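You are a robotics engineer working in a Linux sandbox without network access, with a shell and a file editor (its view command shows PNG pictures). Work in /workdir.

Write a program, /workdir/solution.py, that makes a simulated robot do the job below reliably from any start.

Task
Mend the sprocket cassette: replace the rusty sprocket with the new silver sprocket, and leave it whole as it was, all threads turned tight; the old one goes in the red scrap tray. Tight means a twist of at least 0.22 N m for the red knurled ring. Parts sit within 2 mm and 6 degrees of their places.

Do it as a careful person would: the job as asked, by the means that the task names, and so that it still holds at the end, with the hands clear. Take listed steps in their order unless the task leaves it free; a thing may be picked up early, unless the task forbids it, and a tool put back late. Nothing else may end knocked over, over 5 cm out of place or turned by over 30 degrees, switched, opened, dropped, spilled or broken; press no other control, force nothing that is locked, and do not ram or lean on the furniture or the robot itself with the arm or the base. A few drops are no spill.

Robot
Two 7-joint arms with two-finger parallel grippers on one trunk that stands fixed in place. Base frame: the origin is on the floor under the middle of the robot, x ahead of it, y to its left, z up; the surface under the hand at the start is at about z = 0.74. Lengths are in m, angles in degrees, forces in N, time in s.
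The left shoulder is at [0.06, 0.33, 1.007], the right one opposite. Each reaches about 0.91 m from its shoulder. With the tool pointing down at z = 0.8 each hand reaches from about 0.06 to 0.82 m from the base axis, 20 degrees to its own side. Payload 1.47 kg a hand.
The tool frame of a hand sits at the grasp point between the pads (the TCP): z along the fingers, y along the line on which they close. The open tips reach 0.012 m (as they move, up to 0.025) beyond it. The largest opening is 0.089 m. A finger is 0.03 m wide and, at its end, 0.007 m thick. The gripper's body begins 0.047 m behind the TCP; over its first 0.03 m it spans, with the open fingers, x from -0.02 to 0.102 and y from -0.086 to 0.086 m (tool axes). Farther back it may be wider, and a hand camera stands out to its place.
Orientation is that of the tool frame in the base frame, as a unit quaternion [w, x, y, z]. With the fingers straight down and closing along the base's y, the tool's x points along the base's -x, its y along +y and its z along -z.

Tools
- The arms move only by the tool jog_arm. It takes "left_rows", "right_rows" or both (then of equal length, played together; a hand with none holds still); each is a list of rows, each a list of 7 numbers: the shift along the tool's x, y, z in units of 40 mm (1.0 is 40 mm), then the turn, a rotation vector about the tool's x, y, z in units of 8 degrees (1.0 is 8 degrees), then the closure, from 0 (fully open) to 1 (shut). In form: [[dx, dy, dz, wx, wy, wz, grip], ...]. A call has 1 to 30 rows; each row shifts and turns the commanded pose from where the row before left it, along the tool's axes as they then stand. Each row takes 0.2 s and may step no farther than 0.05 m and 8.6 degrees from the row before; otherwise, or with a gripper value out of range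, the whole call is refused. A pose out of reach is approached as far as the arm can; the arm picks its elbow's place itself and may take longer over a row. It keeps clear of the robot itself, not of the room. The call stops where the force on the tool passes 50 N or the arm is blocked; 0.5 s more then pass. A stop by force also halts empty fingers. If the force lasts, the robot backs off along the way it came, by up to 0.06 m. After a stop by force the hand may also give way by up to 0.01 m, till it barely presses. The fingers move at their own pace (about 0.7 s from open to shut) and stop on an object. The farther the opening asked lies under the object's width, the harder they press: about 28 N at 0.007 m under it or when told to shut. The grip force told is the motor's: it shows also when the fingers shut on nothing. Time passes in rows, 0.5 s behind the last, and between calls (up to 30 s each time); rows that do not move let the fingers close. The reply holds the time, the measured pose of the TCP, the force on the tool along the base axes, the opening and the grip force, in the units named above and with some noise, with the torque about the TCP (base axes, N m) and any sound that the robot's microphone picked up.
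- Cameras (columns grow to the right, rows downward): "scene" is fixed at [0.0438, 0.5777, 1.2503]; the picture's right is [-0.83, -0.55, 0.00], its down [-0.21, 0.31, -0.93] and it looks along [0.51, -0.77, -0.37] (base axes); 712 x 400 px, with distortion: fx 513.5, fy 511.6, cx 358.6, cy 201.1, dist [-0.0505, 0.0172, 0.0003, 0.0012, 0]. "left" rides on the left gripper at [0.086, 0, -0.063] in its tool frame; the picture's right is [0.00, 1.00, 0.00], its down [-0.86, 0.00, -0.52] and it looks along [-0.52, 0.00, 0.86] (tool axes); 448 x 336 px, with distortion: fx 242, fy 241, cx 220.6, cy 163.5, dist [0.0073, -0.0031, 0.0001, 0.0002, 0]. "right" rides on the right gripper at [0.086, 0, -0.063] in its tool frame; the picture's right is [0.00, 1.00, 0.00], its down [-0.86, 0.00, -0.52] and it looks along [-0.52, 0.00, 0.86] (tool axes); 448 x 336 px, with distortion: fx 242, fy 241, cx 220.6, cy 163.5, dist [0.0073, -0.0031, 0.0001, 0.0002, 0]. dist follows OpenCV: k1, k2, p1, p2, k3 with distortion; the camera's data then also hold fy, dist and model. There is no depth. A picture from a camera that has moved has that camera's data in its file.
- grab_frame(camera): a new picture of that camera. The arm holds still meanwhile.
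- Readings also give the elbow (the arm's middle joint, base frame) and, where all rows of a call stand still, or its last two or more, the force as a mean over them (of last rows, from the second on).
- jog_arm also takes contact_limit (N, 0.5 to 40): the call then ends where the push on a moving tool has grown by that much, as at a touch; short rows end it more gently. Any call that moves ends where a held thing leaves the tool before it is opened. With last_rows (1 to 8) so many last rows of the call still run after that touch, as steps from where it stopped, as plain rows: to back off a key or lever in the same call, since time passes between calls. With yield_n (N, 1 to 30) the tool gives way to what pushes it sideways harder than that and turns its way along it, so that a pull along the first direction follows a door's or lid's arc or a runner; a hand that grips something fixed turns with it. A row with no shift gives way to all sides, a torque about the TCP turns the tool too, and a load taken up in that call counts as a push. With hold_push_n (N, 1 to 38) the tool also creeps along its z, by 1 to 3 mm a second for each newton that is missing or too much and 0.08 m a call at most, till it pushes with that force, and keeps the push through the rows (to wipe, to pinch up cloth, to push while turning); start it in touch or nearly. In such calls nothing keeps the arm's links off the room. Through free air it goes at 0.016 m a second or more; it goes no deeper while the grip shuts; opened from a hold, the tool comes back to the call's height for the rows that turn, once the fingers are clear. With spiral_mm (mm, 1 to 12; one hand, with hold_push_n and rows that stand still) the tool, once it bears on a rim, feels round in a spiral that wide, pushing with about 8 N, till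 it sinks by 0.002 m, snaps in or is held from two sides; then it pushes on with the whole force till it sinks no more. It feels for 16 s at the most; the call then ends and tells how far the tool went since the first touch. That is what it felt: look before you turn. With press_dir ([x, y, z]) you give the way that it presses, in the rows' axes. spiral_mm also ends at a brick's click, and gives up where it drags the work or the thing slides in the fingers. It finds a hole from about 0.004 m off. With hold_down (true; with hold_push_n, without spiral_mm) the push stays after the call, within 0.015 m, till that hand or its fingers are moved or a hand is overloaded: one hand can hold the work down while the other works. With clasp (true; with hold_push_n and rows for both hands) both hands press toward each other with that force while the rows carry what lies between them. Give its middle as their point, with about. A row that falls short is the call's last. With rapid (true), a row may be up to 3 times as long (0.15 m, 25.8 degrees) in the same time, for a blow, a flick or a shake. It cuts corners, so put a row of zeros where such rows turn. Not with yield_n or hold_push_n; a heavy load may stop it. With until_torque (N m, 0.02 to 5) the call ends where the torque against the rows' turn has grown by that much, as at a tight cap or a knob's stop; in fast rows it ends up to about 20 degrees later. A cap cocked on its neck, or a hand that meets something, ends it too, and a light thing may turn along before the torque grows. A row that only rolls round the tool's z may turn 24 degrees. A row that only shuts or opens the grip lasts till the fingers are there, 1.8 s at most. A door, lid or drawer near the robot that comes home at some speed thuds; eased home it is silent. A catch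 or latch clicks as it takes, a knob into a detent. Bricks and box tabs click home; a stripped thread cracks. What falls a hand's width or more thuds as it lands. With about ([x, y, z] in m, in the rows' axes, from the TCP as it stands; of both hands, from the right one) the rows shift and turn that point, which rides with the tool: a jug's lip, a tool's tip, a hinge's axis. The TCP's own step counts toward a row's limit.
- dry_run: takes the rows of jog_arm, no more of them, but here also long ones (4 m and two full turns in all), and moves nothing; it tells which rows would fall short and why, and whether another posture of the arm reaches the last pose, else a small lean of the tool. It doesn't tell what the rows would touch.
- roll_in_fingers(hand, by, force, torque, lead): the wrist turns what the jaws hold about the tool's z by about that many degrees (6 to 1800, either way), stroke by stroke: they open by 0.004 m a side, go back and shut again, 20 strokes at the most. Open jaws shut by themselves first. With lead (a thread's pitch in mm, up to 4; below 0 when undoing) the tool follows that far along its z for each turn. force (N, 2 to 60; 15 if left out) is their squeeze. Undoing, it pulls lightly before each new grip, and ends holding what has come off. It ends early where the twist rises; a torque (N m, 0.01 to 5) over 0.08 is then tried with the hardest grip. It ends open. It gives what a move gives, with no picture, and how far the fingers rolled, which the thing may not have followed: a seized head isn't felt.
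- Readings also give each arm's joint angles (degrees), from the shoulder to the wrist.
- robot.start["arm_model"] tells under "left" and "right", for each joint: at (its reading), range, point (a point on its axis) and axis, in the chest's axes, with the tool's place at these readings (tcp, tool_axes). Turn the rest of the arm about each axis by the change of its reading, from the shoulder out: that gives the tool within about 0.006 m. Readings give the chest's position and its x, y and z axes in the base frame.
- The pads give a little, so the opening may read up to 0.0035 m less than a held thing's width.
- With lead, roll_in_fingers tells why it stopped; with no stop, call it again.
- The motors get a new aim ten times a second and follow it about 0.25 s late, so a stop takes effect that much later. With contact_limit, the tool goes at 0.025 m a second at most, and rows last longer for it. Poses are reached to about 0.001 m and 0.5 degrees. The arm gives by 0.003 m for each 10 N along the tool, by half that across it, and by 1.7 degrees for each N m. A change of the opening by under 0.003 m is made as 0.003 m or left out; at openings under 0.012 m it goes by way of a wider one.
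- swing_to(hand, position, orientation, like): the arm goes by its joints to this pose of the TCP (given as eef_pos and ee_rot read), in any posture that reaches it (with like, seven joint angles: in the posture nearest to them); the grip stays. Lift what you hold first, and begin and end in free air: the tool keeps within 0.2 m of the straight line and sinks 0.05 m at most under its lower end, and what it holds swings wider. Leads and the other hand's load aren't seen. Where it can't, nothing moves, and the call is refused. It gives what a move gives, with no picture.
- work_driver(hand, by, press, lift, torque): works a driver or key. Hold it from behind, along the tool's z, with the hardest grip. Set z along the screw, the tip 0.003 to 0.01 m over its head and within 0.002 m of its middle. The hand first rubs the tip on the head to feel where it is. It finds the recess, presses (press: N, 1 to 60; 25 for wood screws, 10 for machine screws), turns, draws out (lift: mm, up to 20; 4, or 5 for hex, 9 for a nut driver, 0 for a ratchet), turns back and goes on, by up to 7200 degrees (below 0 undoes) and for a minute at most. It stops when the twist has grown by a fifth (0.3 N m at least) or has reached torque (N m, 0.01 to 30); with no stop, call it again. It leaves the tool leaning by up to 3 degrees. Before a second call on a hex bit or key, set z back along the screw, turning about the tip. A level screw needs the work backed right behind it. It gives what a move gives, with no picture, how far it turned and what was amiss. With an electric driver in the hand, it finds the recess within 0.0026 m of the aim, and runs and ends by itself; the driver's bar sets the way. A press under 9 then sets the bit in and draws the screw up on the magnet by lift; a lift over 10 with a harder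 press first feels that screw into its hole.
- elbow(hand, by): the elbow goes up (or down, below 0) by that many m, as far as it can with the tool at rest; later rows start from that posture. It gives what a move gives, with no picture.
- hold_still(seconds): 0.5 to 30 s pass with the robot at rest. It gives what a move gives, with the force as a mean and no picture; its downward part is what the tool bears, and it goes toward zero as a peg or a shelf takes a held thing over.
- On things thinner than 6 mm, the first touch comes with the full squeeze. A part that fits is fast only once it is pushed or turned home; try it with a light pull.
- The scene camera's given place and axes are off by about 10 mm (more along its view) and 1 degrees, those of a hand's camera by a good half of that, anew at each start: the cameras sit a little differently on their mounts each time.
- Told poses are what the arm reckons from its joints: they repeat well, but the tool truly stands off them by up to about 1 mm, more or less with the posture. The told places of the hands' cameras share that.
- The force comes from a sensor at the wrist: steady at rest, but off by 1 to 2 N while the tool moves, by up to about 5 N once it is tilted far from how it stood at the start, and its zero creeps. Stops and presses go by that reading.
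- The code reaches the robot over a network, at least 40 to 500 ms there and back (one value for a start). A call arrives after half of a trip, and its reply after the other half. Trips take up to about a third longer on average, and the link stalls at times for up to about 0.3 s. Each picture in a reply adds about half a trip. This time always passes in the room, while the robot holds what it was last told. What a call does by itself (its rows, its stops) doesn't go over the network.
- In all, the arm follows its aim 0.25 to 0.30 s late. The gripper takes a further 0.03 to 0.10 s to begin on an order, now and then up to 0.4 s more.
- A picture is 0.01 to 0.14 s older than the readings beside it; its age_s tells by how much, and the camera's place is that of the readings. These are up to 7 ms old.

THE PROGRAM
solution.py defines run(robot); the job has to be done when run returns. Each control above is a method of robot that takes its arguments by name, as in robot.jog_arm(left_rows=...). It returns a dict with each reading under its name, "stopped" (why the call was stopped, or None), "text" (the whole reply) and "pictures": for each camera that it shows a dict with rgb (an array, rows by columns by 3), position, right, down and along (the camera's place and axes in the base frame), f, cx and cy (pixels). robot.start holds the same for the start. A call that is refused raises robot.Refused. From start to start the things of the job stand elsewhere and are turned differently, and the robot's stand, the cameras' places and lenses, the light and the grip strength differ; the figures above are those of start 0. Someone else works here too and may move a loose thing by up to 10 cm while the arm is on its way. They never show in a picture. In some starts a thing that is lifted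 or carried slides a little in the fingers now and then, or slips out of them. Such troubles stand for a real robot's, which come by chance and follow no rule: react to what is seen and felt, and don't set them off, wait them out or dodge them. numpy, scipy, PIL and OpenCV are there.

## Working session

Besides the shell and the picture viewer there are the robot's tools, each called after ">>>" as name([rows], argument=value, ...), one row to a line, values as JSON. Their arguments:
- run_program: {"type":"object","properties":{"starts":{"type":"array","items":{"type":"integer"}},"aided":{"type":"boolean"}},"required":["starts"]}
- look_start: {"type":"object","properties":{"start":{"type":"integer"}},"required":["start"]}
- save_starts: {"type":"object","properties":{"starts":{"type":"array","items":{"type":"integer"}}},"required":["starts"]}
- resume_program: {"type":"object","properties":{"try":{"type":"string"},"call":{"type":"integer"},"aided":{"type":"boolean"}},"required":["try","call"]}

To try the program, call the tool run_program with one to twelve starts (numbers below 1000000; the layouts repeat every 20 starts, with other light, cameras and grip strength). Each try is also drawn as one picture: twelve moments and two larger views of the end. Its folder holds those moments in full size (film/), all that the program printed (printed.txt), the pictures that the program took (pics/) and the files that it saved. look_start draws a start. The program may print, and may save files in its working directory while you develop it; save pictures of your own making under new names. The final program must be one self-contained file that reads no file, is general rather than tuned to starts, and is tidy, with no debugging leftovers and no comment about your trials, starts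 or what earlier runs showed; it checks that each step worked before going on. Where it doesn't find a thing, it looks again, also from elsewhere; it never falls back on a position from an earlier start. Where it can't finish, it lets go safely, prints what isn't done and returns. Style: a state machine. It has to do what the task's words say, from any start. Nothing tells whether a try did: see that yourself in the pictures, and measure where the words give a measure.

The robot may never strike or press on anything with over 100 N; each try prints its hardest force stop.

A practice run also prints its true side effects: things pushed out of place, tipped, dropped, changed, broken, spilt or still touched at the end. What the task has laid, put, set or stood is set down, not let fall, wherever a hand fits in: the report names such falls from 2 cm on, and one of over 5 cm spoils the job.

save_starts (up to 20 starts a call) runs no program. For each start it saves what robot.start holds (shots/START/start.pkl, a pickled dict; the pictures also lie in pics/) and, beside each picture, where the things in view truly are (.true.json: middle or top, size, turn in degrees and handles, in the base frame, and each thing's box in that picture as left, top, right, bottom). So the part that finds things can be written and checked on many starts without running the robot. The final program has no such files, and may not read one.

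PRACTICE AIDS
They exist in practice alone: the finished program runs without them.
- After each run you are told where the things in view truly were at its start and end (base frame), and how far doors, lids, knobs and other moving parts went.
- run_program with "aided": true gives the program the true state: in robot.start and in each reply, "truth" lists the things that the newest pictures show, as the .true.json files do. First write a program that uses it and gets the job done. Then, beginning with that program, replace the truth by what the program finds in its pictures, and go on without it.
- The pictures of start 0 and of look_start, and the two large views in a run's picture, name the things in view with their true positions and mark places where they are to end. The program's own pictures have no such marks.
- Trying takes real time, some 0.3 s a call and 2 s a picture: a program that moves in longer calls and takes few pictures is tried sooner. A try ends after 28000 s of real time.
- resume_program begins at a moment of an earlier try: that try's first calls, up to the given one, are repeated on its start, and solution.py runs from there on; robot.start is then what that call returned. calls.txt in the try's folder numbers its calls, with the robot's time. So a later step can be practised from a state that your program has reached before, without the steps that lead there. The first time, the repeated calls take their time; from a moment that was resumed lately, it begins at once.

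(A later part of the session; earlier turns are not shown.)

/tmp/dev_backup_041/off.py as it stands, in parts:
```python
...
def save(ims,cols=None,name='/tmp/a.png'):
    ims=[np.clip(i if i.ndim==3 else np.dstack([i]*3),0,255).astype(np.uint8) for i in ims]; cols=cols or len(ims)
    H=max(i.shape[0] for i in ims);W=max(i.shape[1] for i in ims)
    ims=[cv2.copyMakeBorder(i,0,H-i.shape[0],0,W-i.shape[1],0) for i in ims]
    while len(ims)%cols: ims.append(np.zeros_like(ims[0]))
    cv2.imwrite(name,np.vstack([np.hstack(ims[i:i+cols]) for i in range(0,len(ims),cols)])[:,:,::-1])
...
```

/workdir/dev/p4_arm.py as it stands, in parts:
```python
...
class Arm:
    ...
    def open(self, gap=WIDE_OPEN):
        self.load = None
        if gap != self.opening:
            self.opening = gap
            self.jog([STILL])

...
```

```bash
cd /workdir; cat dev/p2b_parts.py dev/p3_find.py; cat dev/dbg.py dev/x4.py dev/build.py dev/sum.sh dev/lg.sh
```

```text
# ---------------------------------------------------------------- the parts

class Part:
    """A round plate with a collar under it. `seat` is the height of its top in the cassette."""

    def __init__(self, name, radius, seat, outline):
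        self.name, self.radius, self.seat, self.outline = name, radius, seat, outline
        self.seen = None            # where it was last seen lying loose
        self.oriented = False       # whether that sighting tells its whole turn
        self.flipped = False        # whether it is upside down
        self.home_yaw = None        # how it was turned in the cassette

    def find(self, view, around, within, heights, guess=None, z_spread=2.0, tilt_spread=3.0):
        """The best sighting near `around` with its top at one of the heights, or None."""
        guesses = [guess] if guess else []
        grid = Grid(around, within + self.radius + 0.01, 0.001)
        for z in heights:
            score, yaw = self.match(view, grid, z)
            score[grid.distance(around) > within] = 0
            for _ in range(3 if within < 0.05 else 5):
                best = peak(score)
                if score[best] < 0.2:
                    break
                guesses.append(Sighting(at(grid.place(best), z), turn_z(yaw[best])))
                score[grid.distance(grid.place(best)) < (0.004 if within < 0.05 else 0.015)] = 0
        found = None
        for guess in guesses:
            seen = fit_outline(view, self.outline, guess, z_spread, tilt_spread)
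            seen.quality -= 0.06 * max(seen.tilt / tilt_spread - 1, 0)
            if seen.quality > (found.quality if found else 0.35) and self.coloured(view, seen):
                found = seen
                if found.quality > 0.7:
                    break
        return found

    def find_roughly(self, view, around, z):
        """The same through a camera that has not been measured yet."""
        return self.find(view, around, 0.04, z + np.array([0, 9, -9, 18, -18, 27]) / 1000, z_spread=20.0)

    def patches(self, views, grid, z):
        """The likeliest places where the pictures, laid over each other, show a patch of the part's tint and size."""
        tinted, count = 0.0, 0.0
        for view in views:
            rgb, seen = view.plan(grid, z)
            off = np.linalg.norm((rgb + 20) / (rgb.sum(-1, keepdims=True) + 60) - TINTS[self.colour], axis=-1)
            tinted, count = tinted + seen * np.exp(-(off / self.tint_spread) ** 2), count + seen
        tinted /= np.maximum(count, 2)
        score = grid.mean(tinted, 0.0, self.radius) - 2.5 * grid.mean(tinted, 1.3 * self.radius, 1.8 * self.radius)
        for _ in range(5):
            place = grid.place(peak(score))
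            log("   patch", place, score.max())  #DBG
            score[grid.distance(place) < 0.04] = -np.inf
            yield at(place, z)

    def leaning(self, view, around):
        """The sightings near `around` that one picture allows, with any tilt that shows the part's face."""
        grid, guesses = Grid((0, 0), self.radius + 0.022, 0.001), []
        if not view.sample(view.project(around)[None, None])[1].all():
            return []
        for lean in (turn_z(60 * k / n) @ [12.0 * n, 0, 0] for n in range(1, 8) for k in range(6 * n)):
            tipped = view.within(around, turn_about(lean))
            if tipped.eye[2] > 0.5 * np.linalg.norm(tipped.eye):
                score, yaw = self.match(tipped, grid, 0.0)
                best = peak(score * (grid.distance((0, 0)) < 0.02))
                guess = Sighting(at(grid.place(best), 0.0), turn_z(yaw[best]), score[best])
                guesses.append(guess.carried(around, turn_about(lean)))
        guesses = sorted((guess for guess in guesses if guess.quality > 0.25), key=lambda guess: -guess.quality)
        fits = [fit_outline(view, self.outline, guess, 8.0, 12.0) for guess in guesses[:4]]
        return [seen for seen in fits if seen.quality > 0.6 and self.coloured(view, seen)]

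    def find_leaning(self, views, around):
        """Of the sightings with any tilt, the one that the most pictures bear out; None if no two do."""
        def support(seen):
            fits = (fit_outline(view, self.outline, seen, 2.0, 3.0) for view in views)
            return sum(fit.quality for fit in fits if fit.quality > 0.5 and np.linalg.norm(fit.place - seen.place) < 0.004)

        ranked = [(support(seen), seen) for view in views for seen in self.leaning(view, around)]
        log("   leaning", [(s, seen.quality, seen.tilt) for s, seen in sorted(ranked, key=lambda r: -r[0])[:6]])  #DBG
        best = max(ranked, key=lambda pair: pair[0] + pair[1].quality, default=(0.0, None))
        return best[1] if best[0] > 1.3 else None

    def body(self, place):
        """Corners of the room that the part takes, with a margin."""
        return np.vstack([circle(self.radius + 0.006, z) for z in (0.002, -self.height - 0.004)]) + place

    def lies_flipped(self, seen_z, felt_z, floor):
        """Upside down, the plate rests on the floor instead of on the collar."""
        return min(seen_z, felt_z) - floor < self.plate + 0.4 * (self.height - self.plate)

    def coloured(self, view, seen):
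        return colour_name(self.outline.colour(view, seen.place, seen.axes)) == self.colour


def colour_name(rgb):
    r, g, b = rgb / (rgb.sum() + 30)
    if r - b < 0.085:
        return "grey"
    return "red" if r - g > 0.21 else "gold" if g - b > r - g + 0.03 else "brown"


class Ring(Part):
    colour, tint_spread = "red", 0.08
    height, plate = 0.0124, 0.008
    width, bite = 0.0394, 0.008         # how wide it is where it is gripped, and how deep that is
    touch_gap = 0.026                   # the opening at which its top is felt

    def __init__(self):
        super().__init__("red ring", 0.0199, 0.0, RedDrum(0.0199, 0.0075))

    def match(self, view, grid, z):
        """For each cell: how much the red round it has the ring's shape, and a turn of no meaning."""
        rgb, seen = view.plan(grid, z - 0.003)
        red = redness(rgb) * seen
        score = grid.mean(red, 0.013, 0.0195) - grid.mean(red, 0.0215, 0.028) - 0.2 * grid.mean(red, 0.0, 0.008)
        return score, np.zeros_like(score)

    def orient(self, view, seen, expected=None):
        return seen

    def grip_yaw(self, own_yaw, near):
        return near


class Sprocket(Part):
    tint_spread = 0.03
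    height, plate = 0.005, 0.002
    touch_gap = 0.042

    def __init__(self, name, colour, teeth, radius, seat, tooth=NEW_TOOTH):
        super().__init__(name, radius, seat, toothed(teeth, radius, tooth))
        self.colour, self.teeth = colour, teeth

    @property
    def width(self):
        """Upside down, the plate lies too low for the fingers, and the collar is gripped instead."""
        return 0.0392 if self.flipped else 2 * self.radius - 0.0004

    @property
    def bite(self):
        return 0.0002 if self.flipped else 0.004

    def match(self, view, grid, z):
        """For each cell: how much the band round it looks like the teeth, and how they are turned."""
        rgb, seen = view.plan(grid, z - 0.0007)
        seen = seen.astype(np.float32)
        rgb = tones(rgb, 7.0 if self.colour == "brown" else 1.5) * seen[..., None]
        r, angle = grid.polar(self.radius)
        inner, outer = self.radius - 0.0048, self.radius - 0.0008
        band = (r >= inner) & (r <= outer)
        wave = band * np.exp(1j * self.teeth * angle) / band.sum()

        def ripple(image):
            return correlate(image, wave.real) + 1j * correlate(image, wave.imag)

        share = grid.mean(seen, inner, outer)
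        cover = np.maximum(share, 0.01)[..., None]
        mean = grid.mean(rgb, inner, outer) / cover
        spread = np.sum(grid.mean(rgb * rgb, inner, outer) / cover - mean * mean, -1)
        solid = (self.radius - 0.0078, self.radius - 0.0058)
        own = grid.mean(rgb, *solid) / np.maximum(grid.mean(seen, *solid), 0.01)[..., None] - mean
        own /= np.linalg.norm(own, axis=-1, keepdims=True) + 1e-3
        swing = np.sum((ripple(rgb) - mean * ripple(seen)[..., None]) / cover * own, -1)
        score = math.sqrt(2) * np.abs(swing) / np.sqrt(np.maximum(spread, 0) + 30) * ramp(share, 0.3, 0.7)
        return score, (np.degrees(np.angle(swing)) + 180) / self.teeth

    def under(self, view, seen):
        """The sighting of this sprocket in the cassette, given that of the ring; None if it is not there."""
        guesses = [Sighting(seen.place + [0, 0, self.seat], turn_z(k * 90 / self.teeth)) for k in range(4)]
        best = max((fit_outline(view, self.outline, guess, 5.0, 3.0) for guess in guesses), key=lambda s: s.quality)
        return best if best.quality > 0.35 else None

    def orient(self, view, seen, expected=None):
        """Turn the sighting on by whole teeth till its x axis runs through a notch of the bore.

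        The teeth tell the turn finely but only up to their pitch; the notches tell which tooth it is.
        """
        def colours(*radii):
            points = np.stack([circle(r, count=360) for r in radii])
            return view.sample(view.project(points @ seen.axes.T + seen.place))[0]

        hollow = np.linalg.norm(colours(0.0168, 0.0172, 0.0176) - colours(0.0192), axis=2).mean(0)
        usual = cv2.GaussianBlur(np.tile(hollow, 3)[None], (0, 0), 25)[0, 360:720]
        notches = np.mean((hollow - usual) / (usual + 8) * np.exp(1j * SPLINES * np.radians(np.arange(360))))
        turns = np.arange(self.teeth) * 360 / self.teeth
        cost = (wrap(turns - np.degrees(np.angle(notches)) / SPLINES, 360 / SPLINES) * abs(notches) / 0.2) ** 2
        if expected is not None:
            cost += np.minimum((wrap(seen.yaw + turns - expected) / 5) ** 2, 4)
        log("   notch", self.name, abs(notches), wrap(turns[np.argmin(cost)] - np.degrees(np.angle(notches)) / SPLINES, 40), "yaw", wrap(seen.yaw + turns[np.argmin(cost)]), "expected", expected)  #DBG
        return Sighting(seen.place, seen.axes @ turn_z(turns[np.argmin(cost)]), seen.quality)

    def grip_yaw(self, own_yaw, near):
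        """The hand's yaw close to `near` at which the pads lie flat on the rim, so that it cannot tip."""
        return near + wrap(own_yaw - near, 360 / FLATS)


def calibrate(sightings):
    """Find how the camera truly sits on the hand, from views of level parts that lie on one upright axis.

    `sightings` lists (view, part, true height of its top, where the camera as told saw it).
    Returns the mount, the axis' place, and the sightings as the true camera gives them.
    """
    if len({id(view) for view, *_ in sightings}) < 4:
        raise Trouble("too few pictures show the part")
    guess = np.mean([seen.place[:2] for *_, seen in sightings], axis=0)

    def corrected(x):
        for view, _, _, seen in sightings:
            view.set_mount(x[:6])
            yield seen.within(view.told_eye, view.told_axes.T).carried(view.eye, view.axes.T)

    def misses(x):
        return np.array([np.r_[(true.place - at(guess + x[6:] / 1000, z)) / 0.0004,
                               true.axes[:2, 2] * (part.radius / 0.05) ** 2 / 0.005]
                         for (_, part, z, _), true in zip(sightings, corrected(x))])

    x = np.zeros(8)
    for loss in ("linear", "soft_l1"):
        x = least_squares(lambda y: np.r_[misses(y).ravel(), y[:6] / MOUNT_SPREAD], x, loss=loss).x
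    log("   calibrated", x, len(sightings), np.abs(misses(x)).max(1).round(1))  #DBG
    if np.median(np.abs(misses(x)).max(1)) > 3:
        raise Trouble("the pictures do not agree with each other")
    return x[:6], guess + x[6:] / 1000, list(corrected(x))

# ---------------------------------------------------------------- the table and the tray

def bare_table(view, grid, z, wood=None):
    """Which cells show nothing but the table's wood, which are in sight at all, and the wood's tone."""
    rgb, seen = view.plan(grid, z)
    rgb = cv2.GaussianBlur(rgb, (0, 0), 0.004 / grid.cell) + 4
    r, g, b = np.moveaxis(np.log(np.maximum(rgb, 1)), -1, 0)
    tone = np.stack([r - g, r - 2 * g + b, (r + g + b) / 3], -1)
    brown = seen & (r - g > 0.12) & (r - g < 0.45) & (g - b > 0.12)
    if wood is None:
        wood = np.median(tone[brown], axis=0) if brown.any() else np.zeros(3)
    off = tone - wood
    return seen & (np.abs(off[..., :2]).max(-1) < 0.055) & (np.abs(off[..., 2]) < 0.5), seen, wood


def find_tray(view, around, table):
    """Lay the tray's shape on the largest red patch. Gives the share of it in sight, its middle and its way."""
    grid = Grid(around, 0.35, 0.002)
    plans = [view.plan(grid, z) for z in (table + 0.003, table + TRAY_RIM)]
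    red = np.all([seen & (redness(rgb) > 0.4) for rgb, seen in plans], axis=0)
    other = np.any([seen & (redness(rgb) <= 0.4) for rgb, seen in plans], axis=0)
    red = cv2.morphologyEx(red.astype(np.uint8), cv2.MORPH_OPEN, np.ones((5, 5), np.uint8))
    patches = cv2.findContours(red, cv2.RETR_EXTERNAL, cv2.CHAIN_APPROX_NONE)[0]
    patch = max(patches, key=cv2.contourArea, default=None)
    if patch is None or cv2.contourArea(patch) * grid.cell ** 2 < 0.3 * TRAY_SIZE[0] * TRAY_SIZE[1]:
        return None
    middle, _, angle = cv2.minAreaRect(patch[:, 0, ::-1].astype(np.float32))
    off = grid.distance(grid.place((0, 0)) + np.array(middle) * grid.cell)
    fits = []
    for way in (angle, angle + 90):
        shape = tray_margin((np.zeros(2), way), Grid((0, 0), 0.1, grid.cell).points(0.0)) > 0
        share, against = (correlate(image, shape / shape.sum()) for image in (red, other))
        score = share - against - off
        fits.append((score.max(), share[peak(score)], grid.place(peak(score)), way))
    return max(fits, key=lambda fit: fit[0])[1:]


def tray_margin(tray, points):
    """How far inside the tray's rim the points lie."""
    middle, way = tray
    along = np.abs((points[..., :2] - middle) @ turn_z(way)[:2, :2])
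    return np.min(np.array(TRAY_SIZE) / 2 - along, axis=-1)

import pickle, base64
TRUTH = {}
CLOCK = [0.0]
CALLS = [0]
LAST = ['']
RESUME = None
def _fmt(x):
    if isinstance(x, (float, np.floating)): return f"{x:.4f}".rstrip("0") if abs(x) < 1 else f"{x:.2f}"
    if isinstance(x, (list, tuple, np.ndarray)): return "[" + " ".join(_fmt(y) for y in x) + "]"
    return str(x)
def _write(*a):
    with open("log.txt", "a") as f: f.write(f"{CLOCK[0]:6.1f} " + " ".join(_fmt(x) for x in a) + "\n")
def log(*a): _write(*a)
def log_call(arm, reply, n='', limits=None):
    skip = ('left_eef','left_ee_','right_eef','right_ee_','chest','left_elbow','right_elbow','time_s','left_ft','right_ft','left_torque','right_torque','left_finger','right_finger','left_joint a','right_joint a','left_mean','right_mean')
    t = [l for l in reply['text'].split('\n') if not l.startswith(skip) and 'joints allow' not in l and 'changed by as much' not in l]
    _write("      .", arm.side[0], f"#{CALLS[0]}", LAST[0], arm.place * 1000, arm.yaw, "off", ((arm.place - arm.aim) * 1000).round(1), "J", np.round(reply[arm.side + "_joint angles"]).astype(int), "F", arm.force, "T", arm.torque, "gap", arm.gap * 1000, arm.squeeze, "STOP" if reply["stopped"] else "", " | ".join(t)[:300])
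    if any(w in reply['text'] for w in ('thud', 'crack', 'sound', 'left the')): _write("HEARD", " | ".join(t)[:300])
def log_truth(reply):
    out = []
    for x in reply.get("truth") or []:
        if not any(w in x["name"] for w in ("sprocket", "knurled", "red scrap")): continue
        old = TRUTH.get(x["name"]); TRUTH[x["name"]] = x
        if "centre" in x and (old is None or any(old.get(k) != x.get(k) for k in ("centre", "yaw", "tilt"))):
            out.append(f"{x['name']} {x['centre']} y{x.get('yaw')} t{x.get('tilt')}")
    _write("      PIC", CALLS[0], "; ".join(out))
_print = print
def print(*a):
    _write("PRINT", *a); _print(f"{CLOCK[0]:.0f}s", *a)
_PARTS = ("ring", "black", "gold", "rusty", "silver")
def _pack(job, x):
    if isinstance(x, Part): return ("@part", next(n for n in _PARTS if getattr(job, n) is x))
    if isinstance(x, Arm): return ("@arm", job.arms.index(x))
    if isinstance(x, Sighting): return ("@seen", x.place, x.axes, x.quality)
    if isinstance(x, Grid): return ("@grid", x.x, x.y, x.cell)
    if isinstance(x, list): return [_pack(job, y) for y in x]
    return x
def _unpack(job, x):
    if isinstance(x, list): return [_unpack(job, y) for y in x]
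    if isinstance(x, tuple) and isinstance(x[0], str):
        if x[0] == "@part": return getattr(job, x[1])
        if x[0] == "@arm": return job.arms[x[1]]
        if x[0] == "@seen": return Sighting(*x[1:])
        if x[0] == "@grid":
            g = Grid((0, 0), 0.01, 0.01); g.x, g.y, g.cell = x[1:]; return g
    return x
def _owners(job):
    yield "job", job, [k for k in vars(job) if k not in _PARTS + ("robot", "arms", "largest", "visits", "goal")]
    for n in _PARTS: yield n, getattr(job, n), [k for k in vars(getattr(job, n)) if k in ("seen", "oriented", "home_yaw", "flipped")]
    for a in job.arms: yield a.side, a, ["opening", "mount", "calibrated", "wood", "load", "grasp", "depth", "aim", "aim_axes"]
def log_state(job, state):
    if state.__name__ in ("choose", "recover"): return
    log("STATE", state.__name__, job.part.name if job.part else "", f"#{CALLS[0]}")
    data = {n: {k: _pack(job, getattr(o, k)) for k in keys} for n, o, keys in _owners(job)}
    data["calls"], data["state"] = CALLS[0], state.__name__
    pickle.dump(data, open(f"state_{CALLS[0]}.pkl", "wb"))
class _Counting:
    def __init__(self, robot): self._robot = robot
    def __getattr__(self, name):
        f = getattr(self._robot, name)
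        if name in ("start", "Refused"): return f
        def call(**k):
            CALLS[0] += 1; LAST[0] = len(k.get('left_rows') or k.get('right_rows')) if name == 'jog_arm' else name
            r = f(**k); CLOCK[0] = r.get("time_s", CLOCK[0]); return r
        return call
def make_job(robot):
    job = Repair(_Counting(robot)); job.first = "choose"
    if RESUME:
        import zlib
        data = pickle.loads(zlib.decompress(base64.b64decode(RESUME))); CALLS[0] = data["calls"]
        for n, o, _ in _owners(job):
            for k, v in data[n].items(): setattr(o, k, _unpack(job, v))
        job.first = data["state"]
    return job
def run(robot):
    job = make_job(robot)
    if job.first == "note_loss": job.note_loss()
    job.run()
import random
_move = Arm.move
DROPS = [0]
def _dropping(self, place, yaw=None, stride=0.04, settle=1, lean=None):
    far = apart(self.place, place) > 0.06
    up = not far and place[2] - self.place[2] > 0.02 and self.place[2] < 0.9
    if self.load and self.load not in JOB[0].stack and not self.lean.any() and (far and random.random() < 0.6 or up and random.random() < 0.12) and DROPS[0] < 10:
        DROPS[0] += 1
        steps = self.steps(place, yaw, stride, lean)
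        k = random.randrange(len(steps))
        steps = (steps + [STILL] * 2)[:k + 2]
        rows = [[*(np.array(s) / [0.04, 0.04, 0.04, 8, 8, 8]).tolist(), 1 - (self.opening + (0.025 if i >= k else 0)) / WIDE_OPEN] for i, s in enumerate(steps)][:30]
        name = self.load.name
        reply = self.robot.jog_arm(**{f"{self.side}_rows": rows}); self.opening += 0.025
        self.read(reply); self.aim, self.aim_axes = self.place, self.axes
        self.jog([STILL] * 5) if False else None
        log("DROP", name, self.place * 1000, "from hub", apart(self.place, JOB[0].hub) * 1000)
        JOB[0].visits.clear()
        raise Lost(f"the {name} slipped (test)")
    return _move(self, place, yaw, stride, settle, lean)
Arm.move = _dropping
JOB = []
def run(robot):
    job = make_job(robot); JOB.append(job); random.seed(float(robot.start["left_eef_pos"][0]) + float(robot.start["pictures"]["left"]["rgb"].mean()))
    job.run()
import sys,re,zlib,base64
parts=['head','p1_vision','p2_outline','p2b_parts','p3_find','p4_arm','p5_job']
src=''.join(open(f'/workdir/dev/{p}.py').read().rstrip('\n')+'\n\n' for p in parts).rstrip()+'\n'
src=re.sub(r'\n{4,}','\n\n\n',src)
if 'final' in sys.argv: src=''.join(l for l in src.splitlines(True) if '#DBG' not in l)
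else: src+=open('/workdir/dev/dbg.py').read()
for a in sys.argv[1:]:
    if a.startswith('resume='): src+='\nRESUME = %r\n'%base64.b64encode(zlib.compress(open(a[7:],'rb').read()))
    elif a.endswith('.py'): src+='\n'+open(a).read()
compile(src,'solution.py','exec'); open('/workdir/solution.py','w').write(src); print(len(src.splitlines()),'lines')
#!/bin/bash
# short digest of runs: sum.sh 014
for d in /workdir/runs/$1*; do echo "== $(basename $d) end $(tail -1 $d/log.txt | cut -c1-7) $(grep -m1 '  hub ' $d/log.txt | cut -c9-)"
grep -E 'PRINT|HEARD|NOT SEEN|pressed|spiralled' $d/log.txt | cut -c1-170 | head -${2:-14}
echo "   short: $(grep lowered $d/log.txt | awk '{printf "%s:%.1f ",$3,$NF}')"; done
#!/bin/bash
# lg.sh run from to [all]
if [ -n "$4" ]; then cat /workdir/runs/$1/log.txt; else grep -v '  \. [lr] ' /workdir/runs/$1/log.txt | grep -v ' notch \| raw z'; fi | awk -v a=$2 -v b=$3 '$1>=a && $1<=b' | cut -c1-${W:-230}
```

```bash
cd /workdir; python3 dev/build.py final; awk 'length>120{print FILENAME": "FNR": "length}' solution.py; grep -n 'log(\|DBG' solution.py; for s in 0 11; do echo == $s; grep -n 'DROP\|PRINT' runs/047_start$s/log.txt | cut -c1-150 | tail -22; done; ls runs/047_start0 | head -20
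```

```text
1672 lines
solution.py: 426: 123
181:    r, g, b = np.moveaxis(np.log(np.maximum(rgb, 0) + 15), -1, 0)
298:    return np.exp(-0.5 * (hue ** 2 + (np.log(np.maximum(total, 1) / wanted) / 0.35) ** 2))
579:    r, g, b = np.moveaxis(np.log(np.maximum(rgb, 1)), -1, 0)
== 0
102: 149.5 DROP red ring [393.80 -5.40 940.80] from hub 151.13
103: 149.5 PRINT the red ring slipped (test)
141: 210.3 PRINT swing refused it found no way there; nothing moved
178: 261.2 DROP black sprocket [387.40 -86.60 940.90] from hub 144.14
179: 261.2 PRINT the black sprocket slipped (test)
317: 392.8 DROP silver sprocket [513.70 3.50 941.60] from hub 75.16
318: 392.8 PRINT the silver sprocket slipped (test)
375: 489.6 PRINT the fingers do not get round the silver sprocket
430: 596.6 PRINT the fingers do not get round the silver sprocket
486: 717.4 PRINT the fingers do not get round the silver sprocket
490: 724.8 PRINT the right arm did not get where it was sent
545: 840.1 PRINT the fingers do not get round the silver sprocket
549: 847.0 PRINT the right arm did not get where it was sent
552: 848.1 PRINT the right arm did not get where it was sent
597: 942.8 PRINT the right arm did not get where it was sent
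651:1052.3 PRINT the fingers did not get hold of the silver sprocket
698:1154.4 PRINT the right arm did not get where it was sent
751:1267.4 PRINT the fingers did not get hold of the silver sprocket
799:1376.4 PRINT the right arm did not get where it was sent
802:1377.3 PRINT the right arm did not get where it was sent
803:1377.3 PRINT Not done: the silver sprocket is not on the hub; the gold sprocket is not on the hub; the black sprocket is not on the hub; the red r
== 11
138: 180.6 DROP black sprocket [636.70 -224.30 941.50] from hub 209.19
139: 180.6 PRINT the black sprocket slipped (test)
170: 218.0 DROP black sprocket [617.40 -218.70 955.90] from hub 208.67
171: 218.0 PRINT the black sprocket slipped (test)
212: 283.0 PRINT swing refused it found no way there; nothing moved
322: 410.1 DROP silver sprocket [563.50 61.00 942.20] from hub 141.68
323: 410.1 PRINT the silver sprocket slipped (test)
385: 511.2 PRINT the fingers do not get round the silver sprocket
389: 517.1 PRINT the right arm did not get where it was sent
392: 518.3 PRINT the right arm did not get where it was sent
395: 519.4 PRINT the right arm did not get where it was sent
447: 613.3 PRINT the right arm did not get where it was sent
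503: 734.2 PRINT the silver sprocket is not where it was seen
507: 739.0 PRINT the right arm did not get where it was sent
510: 739.9 PRINT the right arm did not get where it was sent
513: 740.8 PRINT the right arm did not get where it was sent
573: 864.0 PRINT the fingers do not get round the silver sprocket
577: 870.5 PRINT the right arm did not get where it was sent
580: 871.6 PRINT the right arm did not get where it was sent
583: 872.5 PRINT the right arm did not get where it was sent
584: 872.5 PRINT Not done: the silver sprocket is not on the hub; the gold sprocket is not on the hub; the black sprocket is not on the hub; the red r
calls.txt
film
film.png
log.txt
pics
printed.txt
solution.py
state_0.pkl
state_109.pkl
state_122.pkl
state_129.pkl
state_145.pkl
state_146.pkl
state_149.pkl
state_166.pkl
state_175.pkl
state_189.pkl
state_197.pkl
state_210.pkl
state_220.pkl
```

```bash
cd /workdir; cat dev/p1_vision.py dev/p2_outline.py; cat dev/m.py
```

```text
# ---------------------------------------------------------------- pictures

def turn_z(degrees):
    c, s = math.cos(math.radians(degrees)), math.sin(math.radians(degrees))
    return np.array([[c, -s, 0.0], [s, c, 0.0], [0.0, 0.0, 1.0]])


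def turn_about(vector):
    """Rotation matrix of a rotation vector in degrees."""
    return cv2.Rodrigues(np.radians(np.asarray(vector, float)))[0]


def wrap(angle, period=360.0):
    return (angle + period / 2) % period - period / 2


def at(place, z):
    return np.array([place[0], place[1], z], float)


def apart(a, b):
    return math.hypot(a[0] - b[0], a[1] - b[1])


class View:
    """A picture with its camera. `mount` (turn in degrees, shift in mm) corrects the told camera."""

    def __init__(self, picture, mount):
        self.rgb = np.asarray(picture["rgb"], np.float32)
        self.smooth = cv2.GaussianBlur(self.rgb, (0, 0), 0.7)
        self.told_eye = np.asarray(picture["position"], float)
        self.told_axes = np.array([picture[k] for k in ("right", "down", "along")], float)
        self.focal = np.array([picture["f"], picture.get("fy", picture["f"])], float)
        self.middle = np.array([picture["cx"], picture["cy"]], float)
        self.dist = np.asarray(picture.get("dist", np.zeros(5)), float)
        self.clear = np.ones(self.rgb.shape[:2], np.uint8)
        self.set_mount(mount)

    def set_mount(self, mount):
        self.axes = turn_about(mount[:3]) @ self.told_axes
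        self.eye = self.told_eye + self.told_axes.T @ np.asarray(mount[3:]) / 1000

    def within(self, place, axes):
        """The same picture, with its camera given in a frame that stands at `place` with `axes`."""
        view = copy.copy(self)
        view.eye, view.axes = (self.eye - place) @ axes, self.axes @ axes
        return view

    def project(self, points):
        q = (np.asarray(points, float) - self.eye) @ self.axes.T
        depth = np.maximum(q[..., 2], 1e-3)
        x, y = np.clip(q[..., 0] / depth, -2, 2), np.clip(q[..., 1] / depth, -2, 2)
        k1, k2, p1, p2, k3 = self.dist
        r2 = x * x + y * y
        gain = 1 + r2 * (k1 + r2 * (k2 + r2 * k3))
        u = x * gain + 2 * p1 * x * y + p2 * (r2 + 2 * x * x)
        v = y * gain + p1 * (r2 + 2 * y * y) + 2 * p2 * x * y
        return np.stack([u, v], -1) * self.focal + self.middle

    def hide(self, corners, grow=0):
        """Mark the outline of a convex body as not to be looked at."""
        hull = cv2.convexHull(np.round(self.project(corners)).astype(np.int32))
        cv2.fillConvexPoly(self.clear, hull, 0)
        if grow:
            cv2.polylines(self.clear, [hull], True, 0, 2 * grow)

    def sample(self, pixels):
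        """Colours at a 2-d array of pixels, and which of them are in sight."""
        pixels = pixels.astype(np.float32)
        colours = cv2.remap(self.smooth, pixels[..., 0], pixels[..., 1], cv2.INTER_CUBIC,
                            borderMode=cv2.BORDER_REPLICATE)
        seen = cv2.remap(self.clear, pixels[..., 0], pixels[..., 1], cv2.INTER_NEAREST)
        return colours, seen > 0

    def plan(self, grid, z):
        """The picture laid out on the level plane at height z."""
        return self.sample(self.project(grid.points(z)))


class Grid:
    """A square raster on a level plane: rows run along x, columns along y."""

    def __init__(self, middle, half, cell):
        steps = np.arange(-round(half / cell), round(half / cell) + 1) * cell
        self.cell = cell
        self.x, self.y = np.meshgrid(middle[0] + steps, middle[1] + steps, indexing="ij")

    def points(self, z):
        return np.stack([self.x, self.y, np.full_like(self.x, z)], -1)

    def place(self, index):
        return np.array([self.x[index], self.y[index]])

    def distance(self, place):
        return np.hypot(self.x - place[0], self.y - place[1])

    def polar(self, radius):
        """Radius and angle of the cells of a filter kernel."""
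        steps = np.arange(-math.ceil(radius / self.cell), math.ceil(radius / self.cell) + 1) * self.cell
        x, y = np.meshgrid(steps, steps, indexing="ij")
        return np.hypot(x, y), np.arctan2(y, x)

    def mean(self, image, inner, outer):
        """Mean of the image over an annulus round each cell."""
        r, _ = self.polar(outer)
        kernel = ((r >= inner) & (r <= outer)).astype(np.float32)
        return correlate(image, kernel / kernel.sum())


def correlate(image, kernel):
    return cv2.filter2D(np.asarray(image, np.float32), -1, kernel.astype(np.float32),
                        borderType=cv2.BORDER_CONSTANT)


def peak(score):
    return np.unravel_index(np.argmax(score), score.shape)


def ramp(value, low, high):
    return np.clip((value - low) / (high - low), 0, 1)


def tones(rgb, gain):
    """Brightness and two hues. With a high `gain` on the hues, shadows count for little."""
    r, g, b = np.moveaxis(np.log(np.maximum(rgb, 0) + 15), -1, 0)
    return np.stack([63 * (r + g + b - 14), 78 * gain * (r - b), 45 * gain * (r - 2 * g + b)], -1)


def redness(rgb):
    r, g, b = np.moveaxis(rgb, -1, 0)
    return ramp((r - 2 * g + b) / (r + g + b + 20), 0.08, 0.22) * ramp((r - b) / (r + b + 20), 0.1, 0.2)

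# ---------------------------------------------------------------- outlines of the parts

def circle(radius, z=0.0, count=72):
    angle = np.arange(count) * 2 * math.pi / count
    return np.stack([radius * np.cos(angle), radius * np.sin(angle), np.full(count, z)], -1)


class Outline:
    """Rim of a part's top face in the part's own frame, and points on that face."""
    reaches = (3.5, 3.0, 2.5, 2.0, 1.5, 1.5)      # how many pixels off its edges are sought, round by round

    def __init__(self, rim, face):
        along = np.roll(rim, -1, 0) - np.roll(rim, 1, 0)
        self.rim, self.face, self.along = rim, face, along / np.linalg.norm(along, axis=1, keepdims=True)

    def colour(self, view, place, axes):
        """The colour that the picture shows where the face would lie."""
        face, seen = view.sample(view.project(self.face @ axes.T + place)[None])
        return np.median(face[seen] if seen.any() else face[0], axis=0)

    def walled(self, eye):
        """The points of the rim where the side wall shows from there."""
        sight = eye - self.rim
        return np.sum(sight * np.cross(self.along, [0.0, 0.0, 1.0]), 1) > 0.1 * np.abs(sight[:, 2])

    def showing(self, eye):
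        """How much each point of the rim counts as an edge from there."""
        return 1.0 * ~self.walled(eye)

    def fitting(self, eye, inside, outside, colour):
        """How well the colours on the two sides of an edge suit each point of the rim."""
        return likeness(inside, colour)


class RedDrum(Outline):
    """Both ends of this part's wall show: red lies beyond the upper one, but not beyond its foot."""
    reaches = (8.0, 6.0, 4.0, 3.0, 2.0, 1.5)

    def __init__(self, radius, wall):
        super().__init__(circle(radius, count=120), circle(0.8 * radius))
        self.rim, self.along = np.vstack([self.rim, self.rim - [0, 0, wall]]), np.vstack([self.along] * 2)
        self.foot = self.rim[:, 2] < 0

    def showing(self, eye):
        return np.where(self.walled(eye), 0.5, 1.0 * ~self.foot)

    def fitting(self, eye, inside, outside, colour):
        upper = likeness(inside, colour) * np.where(self.walled(eye)[:, None], redness(outside), 1.0)
        return np.where(self.foot[:, None], redness(inside) * (1 - redness(outside)), upper)


def toothed(teeth, radius, tooth):
    """Outline of a sprocket whose x axis runs through a gap between two teeth."""
    share, depth = np.array(tooth).T
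    angle = np.linspace(0, 2 * math.pi, 200 * teeth + 1)
    r = radius - np.interp(np.abs(angle * teeth / (2 * math.pi) % 1 - 0.5), share, depth)
    x, y = r * np.cos(angle), r * np.sin(angle)
    length = np.r_[0, np.cumsum(np.hypot(np.diff(x), np.diff(y)))]
    marks = np.arange(24 * teeth) * length[-1] / (24 * teeth)
    rim = np.stack([np.interp(marks, length, x), np.interp(marks, length, y), np.zeros(len(marks))], -1)
    return Outline(rim, circle(radius - depth[-1] - 0.0012))


class Edges:
    """The picture's edges that lie within `reach` pixels of an outline placed in the room."""

    def __init__(self, view, outline, place, axes, reach):
        colour = outline.colour(view, place, axes)
        points, eye = outline.rim, (view.eye - place) @ axes
        pixels = view.project(points @ axes.T + place)
        ahead = view.project((points + 1e-4 * outline.along) @ axes.T + place) - pixels
        normal = ahead[:, ::-1] * [-1, 1] / np.linalg.norm(ahead, axis=1, keepdims=True)

        steps = np.arange(-reach - 1.5, reach + 1.75, 0.5)
        profile, seen = view.sample(pixels[:, None] + steps[:, None] * normal[:, None])
        share = outline.showing(eye) * seen.all(1)
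        slope = np.linalg.norm(profile[:, 4:-2] - profile[:, 2:-4], axis=2)
        fitting = outline.fitting(eye, profile[:, :-6], profile[:, 6:], colour)
        best = np.argmax(slope * fitting * np.exp(-0.5 * (steps[3:-3] / reach) ** 2), axis=1)
        row = np.arange(len(best))
        for _ in range(2):
            best = np.clip(best, 1, slope.shape[1] - 2)
            best += np.argmax([slope[row, best + k] for k in (-1, 0, 1)], axis=0) - 1
        found = (best > 0) & (best < slope.shape[1] - 1)
        best = np.clip(best, 1, slope.shape[1] - 2)
        before, top, after = (slope[row, best + k] for k in (-1, 0, 1))
        offset = steps[best + 3] + 0.25 * np.clip((after - before) / np.maximum(2 * top - before - after, 1e-3), -1, 1)
        weight = share * ramp(top, 2.0, 10.0) * ramp(fitting[row, best], 0.05, 0.5)
        found &= weight > 0

        self.view, self.expected = view, share.sum()
        self.points, self.normal, self.weight = points[found], normal[found], weight[found]
        self.pixels = (pixels + offset[:, None] * normal)[found]

    def misses(self, place, axes):
        return np.sum((self.view.project(self.points @ axes.T + place) - self.pixels) * self.normal, 1)

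    def agreement(self, place, axes):
        """Share of the outline in sight that an edge bears out."""
        return float(np.sum(self.weight * (np.abs(self.misses(place, axes)) < 0.6))) / max(self.expected, 40)


def likeness(rgb, colour):
    """1 where the hue is that of `colour` and the brightness not far from it."""
    total, wanted = rgb.sum(-1) + 60, colour.sum() + 60
    tint = (colour + 20) / wanted
    hue = np.linalg.norm((rgb + 20) / total[..., None] - tint, axis=-1)
    hue /= 0.035 + 0.2 * np.linalg.norm(tint - 1 / 3)
    return np.exp(-0.5 * (hue ** 2 + (np.log(np.maximum(total, 1) / wanted) / 0.35) ** 2))


class Sighting:
    """Where a part is: the middle of its top face, its axes, and how well the picture agrees."""

    def __init__(self, place, axes, quality=0.0):
        self.place, self.axes, self.quality = np.asarray(place, float), axes, quality

    def carried(self, place, axes):
        """This pose, given in a frame that stands at `place` with `axes`, in the room."""
        return Sighting(place + axes @ self.place, axes @ self.axes, self.quality)

    def within(self, place, axes):
        """The reverse of `carried`."""
        return Sighting(axes.T @ (self.place - place), axes.T @ self.axes, self.quality)

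    def at_height(self, z, eye):
        """The same, shifted along the line of sight from `eye`: that is where a picture tells least."""
        sight = self.place - eye
        return Sighting(eye + sight * (z - eye[2]) / sight[2], self.axes, self.quality)

    def levelled(self):
        """The same without a tilt so slight that it is only the picture's doubt."""
        return self if self.tilt > 6 else Sighting(self.place, turn_z(self.yaw), self.quality)

    @property
    def yaw(self):
        return math.degrees(math.atan2(self.axes[1, 0] - self.axes[0, 1], self.axes[0, 0] + self.axes[1, 1]))

    @property
    def tilt(self):
        return math.degrees(math.acos(min(1.0, self.axes[2, 2])))


def fit_outline(view, outline, guess, z_spread, tilt_spread):
    """Lay the outline on the picture's edges. The spreads (mm, degrees) say how sure the guess is."""
    spread = np.array([20, 20, z_spread, tilt_spread, tilt_spread, 20])

    def pose(x):
        return guess.place + x[:3] / 1000, turn_about(x[3:]) @ guess.axes

    x = np.zeros(6)
    for reach in outline.reaches:
        edges = Edges(view, outline, *pose(x), reach)
        miss = edges.misses(*pose(x))
        slopes = np.stack([(edges.misses(*pose(x + 0.01 * unit)) - miss) / 0.01 for unit in np.eye(6)], 1)
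        step = np.zeros(6)
        for slack in np.geomspace(0.6 * reach, 0.25 * reach, 8):
            pull = slopes.T * 0.5 * edges.weight / (slack ** 2 + (miss + slopes @ step) ** 2)
            step = -np.linalg.solve(pull @ slopes + np.diag(spread ** -2.0), pull @ miss + x / spread ** 2)
        x += step
    return Sighting(*pose(x), edges.agreement(*pose(x)))
import sys,glob
from PIL import Image,ImageDraw
run=sys.argv[1]; names=sys.argv[2:]
fs=[f for n in names for f in sorted(glob.glob(f'/workdir/runs/{run}/pics/{int(n):03d}_*.png'))]
cols=3; rows=(len(fs)+cols-1)//cols
W=Image.new('RGB',(448*cols,336*rows))
for i,f in enumerate(fs):
    m=Image.open(f).convert('RGB').resize((448,336)); ImageDraw.Draw(m).text((3,3),f.split('/')[-1],fill='yellow'); W.paste(m,(448*(i%cols),336*(i//cols)))
W.save('/tmp/a.png')
```

```bash
cd /workdir; W=260 dev/lg.sh 047_start0 392 500 all | grep -v 'notch\|raw z'| cut -c1-250; ls runs/047_start0/pics | tr '\n' ' ' | cut -c1-1500; tail -5 runs/047_start0/calls.txt
```

```text
 392.8 DROP silver sprocket [513.70 3.50 941.60] from hub 75.16
 392.8 PRINT the silver sprocket slipped (test)
 392.8 STATE note_loss silver sprocket #237
 393.9       . r #238 1 [513.90 3.30 941.80] -59.59 off [0.2 -0.2 0.2] J [29 19 9 97 -3 64 -82] F [-0.3 0. 0.] T [-0.02 -0.04 0.02] gap 88.90 0.2  
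 393.9       PIC 239 new silver sprocket [0.543, 0.065, 0.759] y-85.0 t18
 393.9 STATE fetch silver sprocket #240
 396.6       . r #241 7 [530.80 -69.70 950.70] -15.98 off [0.3 0. -0.2] J [18 14 12 102 -3 64 -133] F [-0.5 0.1 0.] T [-0.02 -0.07 0.02] gap 88.90 0.1  
 396.6       PIC 242 
 396.6    on hub None
 398.9       . r #243 6 [430.80 3.20 1021.20] -3.09 off [0.3 -0.1 0.9] J [24 4 19 103 -2 73 -134] F [-0.4 -0.2 0.1] T [0.02 -0.06 0.04] gap 88.90 0.1  
 398.9       PIC 244 
 398.9    from afar None
 403.4       . r #245 4 [381.10 -70.90 1020.80] -5.84 off [0.6 -1.20 0.5] J [22 -13 16 121 4 71 -139] F [-0.2 0. 0.2] T [0. -0.03 0.02] gap 88.90 0.1  
 403.4       PIC 246 
 403.4    from afar None
 408.5       . r #247 7 [381.00 99.80 1021.20] 0.1146 off [0.5 -0.5 0.9] J [31 13 25 94 -5 75 -123] F [-0.4 0.1 0.2] T [-0.02 -0.05 0.02] gap 88.90 0.1  
 408.5       PIC 248 
 408.5    from afar None
 414.0       . r #249 swing_to [381.10 -239.30 1020.60] -29.43 off [0.6 0.4 0.3] J [18 -28 -2 135 -1 74 -134] F [-0.4 -0.1 0.] T [0. -0.07 0.04] gap 88.90 0.1  
 415.8       . r #250 2 [380.50 -239.90 1020.60] -29.43 off [-0. -0.2 0.3] J [18 -29 -2 135 -1 74 -134] F [-0.2 0. 0.1] T [-0.01 -0.03 0.03] gap 88.90 0.1  
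 415.8       PIC 251 
 415.8    from afar [[0.3558 -0.0891 0.7452] 1.84 0.536]
 421.1       . r #252 8 [280.10 -69.40 1020.40] 0.1146 off [0.1 0.3 0.1] J [35 -28 12 134 6 73 -136] F [-0.4 -0.1 0.1] T [0.01 -0.05 0.02] gap 88.90 0.  
 421.1       PIC 253 
 421.1    from afar None
 426.2       . r #254 7 [280.50 100.80 1020.40] 0.1146 off [0.5 0.5 0.1] J [40 1 24 107 0 72 -117] F [-0.4 -0.1 0.1] T [0.01 -0.06 0.04] gap 88.90 0.1  
 426.2       PIC 255 
 426.2    from afar None
 432.6       . r #256 13 [280.00 -240.00 1019.60] -22.37 off [0. -0.3 -0.7] J [25 -50 -2 148 -2 82 -134] F [-0.4 0. 0.] T [-0.01 -0.06 0.02] gap 88.90 0.1  
 432.6       PIC 257 
 432.6    from afar None
 438.8       . r #258 12 [531.10 -69.90 1020.10] -16.33 off [0.6 -0.2 -0.2] J [29 12 0 93 0 75 -135] F [-0.4 -0.1 -0.2] T [0. -0.06 0.03] gap 88.90 0.  
 438.8       PIC 259 
 438.8    from afar None
 443.9       . r #260 7 [530.40 99.60 1020.20] -2.75 off [-0.1 -0.7 -0.1] J [38 36 7 58 -4 87 -133] F [-0.3 -0.2 0.] T [0.01 -0.05 0.02] gap 88.90 0.  
 443.9       PIC 261 
 443.9    from afar [[0.5453 0.0645 0.7581] 18.11 0.9215]
 450.2       . r #262 13 [530.30 -240.70 1020.70] -33.97 off [-0.2 -1.00 0.4] J [16 0 -5 108 0 72 -135] F [-0.4 0. 0.] T [-0.01 -0.06 0.03] gap 88.90 0.1  
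 450.2       PIC 263 
 450.2    from afar None
 450.2    patch [0.2025 -0.3917] 0.2712
 450.2    leaning []
 450.2    patch [0.5405 0.0643] 0.2501
 450.2    leaning [[6.56 0.9612 18.52] [6.52 0.9346 18.17] [6.50 0.8582 17.30] [6.43 0.9347 18.23] [6.42 0.7568 18.26] [5.94 0.8594 17.21]]
 468.3       . r #264 12 [545.00 65.40 941.20] -59.59 off [-0. -0. 0.3] J [38 32 2 77 -1 71 -81] F [-0.3 0. 0.2] T [-0.01 -0.06 0.01] gap 88.90 0.  
 470.0       . r #265 5 [544.30 64.70 831.10] -59.49 off [-0.7 -0.7 -0.1] J [37 38 3 86 -2 56 -80] F [-0.4 0. 0.] T [0. -0.05 0.01] gap 88.90 0.2  
 470.0       PIC 266 
 470.0    seen silver sprocket [545.04 65.44 761.17] 16.91 18.52 0.9612 yaw -59.49 -63.09 lean [-5.57 17.67] room 0.0353
 471.8       . r #267 4 [544.80 64.30 942.20] -59.59 off [-0.2 -1.10 1.30] J [36 32 4 77 -2 71 -80] F [-0.5 0.2 0.1] T [-0.03 -0.07 0.02] gap 88.90 0.1  
 473.3       . r #268 4 [544.50 64.50 941.20] -62.78 off [-0.5 -0.9 0.3] J [35 59 5 30 2 107 -78] F [-0.4 -0.1 -0.9] T [-0.02 -0.02 0.03] gap 88.90 0.2  
 478.6       . r #269 5 [547.20 66.00 831.50] -62.62 off [2.20 0.6 0.3] J [34 56 5 52 2 87 -80] F [-0.3 0.1 -0.5] T [-0.02 -0.02 0.02] gap 88.90 0.  
 479.9       . r #270 1 [547.20 66.10 831.70] -62.62 off [0. 0.1 0.2] J [34 56 5 52 2 87 -80] F [-0.3 0. -0.5] T [-0.01 -0.01 0.02] gap 42.10 0.2  
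 481.1       . r #271 2 [553.70 67.80 831.50] -63.30 off [0.2 -0.2 0.] J [34 59 5 48 1 89 -79] F [-0.3 0. -0.3] T [-0.01 -0.03 0.02] gap 42.10 0.1  
 484.8       . r #272 16 [551.90 67.20 784.10] -63.30 off [2.10 0.3 7.00] J [36 61 2 52 3 83 -80] F [0. 0.1 0.1] T [-0.03 -0.01 0.03] gap 42.10 0.1 STOP 
 484.8    touch silver sprocket found-expected 0.2865
 485.9       . r #273 2 [551.80 67.50 786.40] -63.30 off [-0.1 0.3 0.3] J [36 60 2 52 3 83 -80] F [-0.3 0.1 -0.6] T [-0.02 -0.03 0.03] gap 42.10 0.1  
 487.3       . r #274 1 [551.90 67.50 786.30] -63.30 off [0. 0.3 0.2] J [36 60 2 52 3 83 -80] F [-0.4 0.1 -0.6] T [-0.02 -0.03 0.02] gap 72.00 0.  
 489.6       . r #275 7 [549.80 67.20 779.40] -63.30 off [1.40 0.5 5.30] J [36 60 3 54 3 81 -80] F [-0.5 -0.1 1.50] T [-0.03 -0.09 0.03] gap 72.00 0.4 STOP 
 489.6 PRINT the fingers do not get round the silver sprocket
 489.6 STATE fetch silver sprocket #275
 490.7       . r #276 1 [549.10 66.90 778.80] -63.30 off [-0.7 -0.3 -0.6] J [36 60 3 55 3 81 -80] F [-0.4 0.2 -0.7] T [-0.04 -0.02 0.04] gap 88.90 0.1  
 497.4       . r #277 6 [549.30 65.80 929.30] -63.30 off [-0.5 -1.40 -11.60] J [36 64 5 22 1 109 -78] F [-0.3 0.2 -0.7] T [-0.05 -0.01 0.03] gap 88.90 0.  right hand out of reach, approached as far as the arm can: row 5 (row 5: the arm is stretched; 
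000_left.json 000_left.png 000_right.json 000_right.png 000_scene.json 000_scene.png 004_right.json 004_right.png 006_right.json 006_right.png 008_right.json 008_right.png 012_right.json 012_right.png 015_right.json 015_right.png 019_right.json 019_right.png 021_right.json 021_right.png 036_right.json 036_right.png 109_right.json 109_right.png 112_right.json 112_right.png 113_scene.json 113_scene.png 117_right.json 117_right.png 120_right.json 120_right.png 123_right.json 123_right.png 153_left.json 153_left.png 176_right.json 176_right.png 179_right.json 179_right.png 180_scene.json 180_scene.png 182_right.json 182_right.png 184_right.json 184_right.png 187_right.json 187_right.png 198_right.json 198_right.png 202_right.json 202_right.png 203_right.json 203_right.png 223_right.json 223_right.png 226_right.json 226_right.png 227_right.json 227_right.png 246_right.json 246_right.png 248_right.json 248_right.png 250_right.json 250_right.png 257_right.json 257_right.png 262_right.json 262_right.png 273_right.json 273_right.png 277_right.json 277_right.png 278_scene.json 278_scene.png 280_right.json 280_right.png 282_right.json 282_right.png 284_right.json 284_right.png 286_right.json 286_right.png 290_right.json 290_right.png 292_right.json 292_right.png 294_right.json 294_right.png 296_right.json 296_right.png 299_right.json 299_right.png 301_right.json 301_right.png 303_right.json 303_right.png 307_right.json 307_right.png 321_right.json 321_right.png 323_right.json 323_right.
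547 1370.8 s jog_arm
548 1372.1 s jog_arm
549 1375.2 s swing_to
550 1376.4 s jog_arm
551 1377.3 s jog_arm
```

```bash
cd /workdir; python3 dev/m.py 047_start0 278 280 303 307; python3 - <<'E'
from PIL import Image
import glob
fs=['278_scene','303_right','307_right']
W=Image.new('RGB',(1800,1350))
W.paste(Image.open('runs/047_start0/pics/307_right.png').resize((896,672),Image.BICUBIC),(0,0))
W.paste(Image.open('runs/047_start0/pics/280_right.png').resize((896,672),Image.BICUBIC),(900,0))
W.paste(Image.open('runs/047_start0/pics/278_scene.png').resize((1200,674),Image.BICUBIC),(0,675))
W.save('/tmp/a.png')
E
```

```text
(no output)
```

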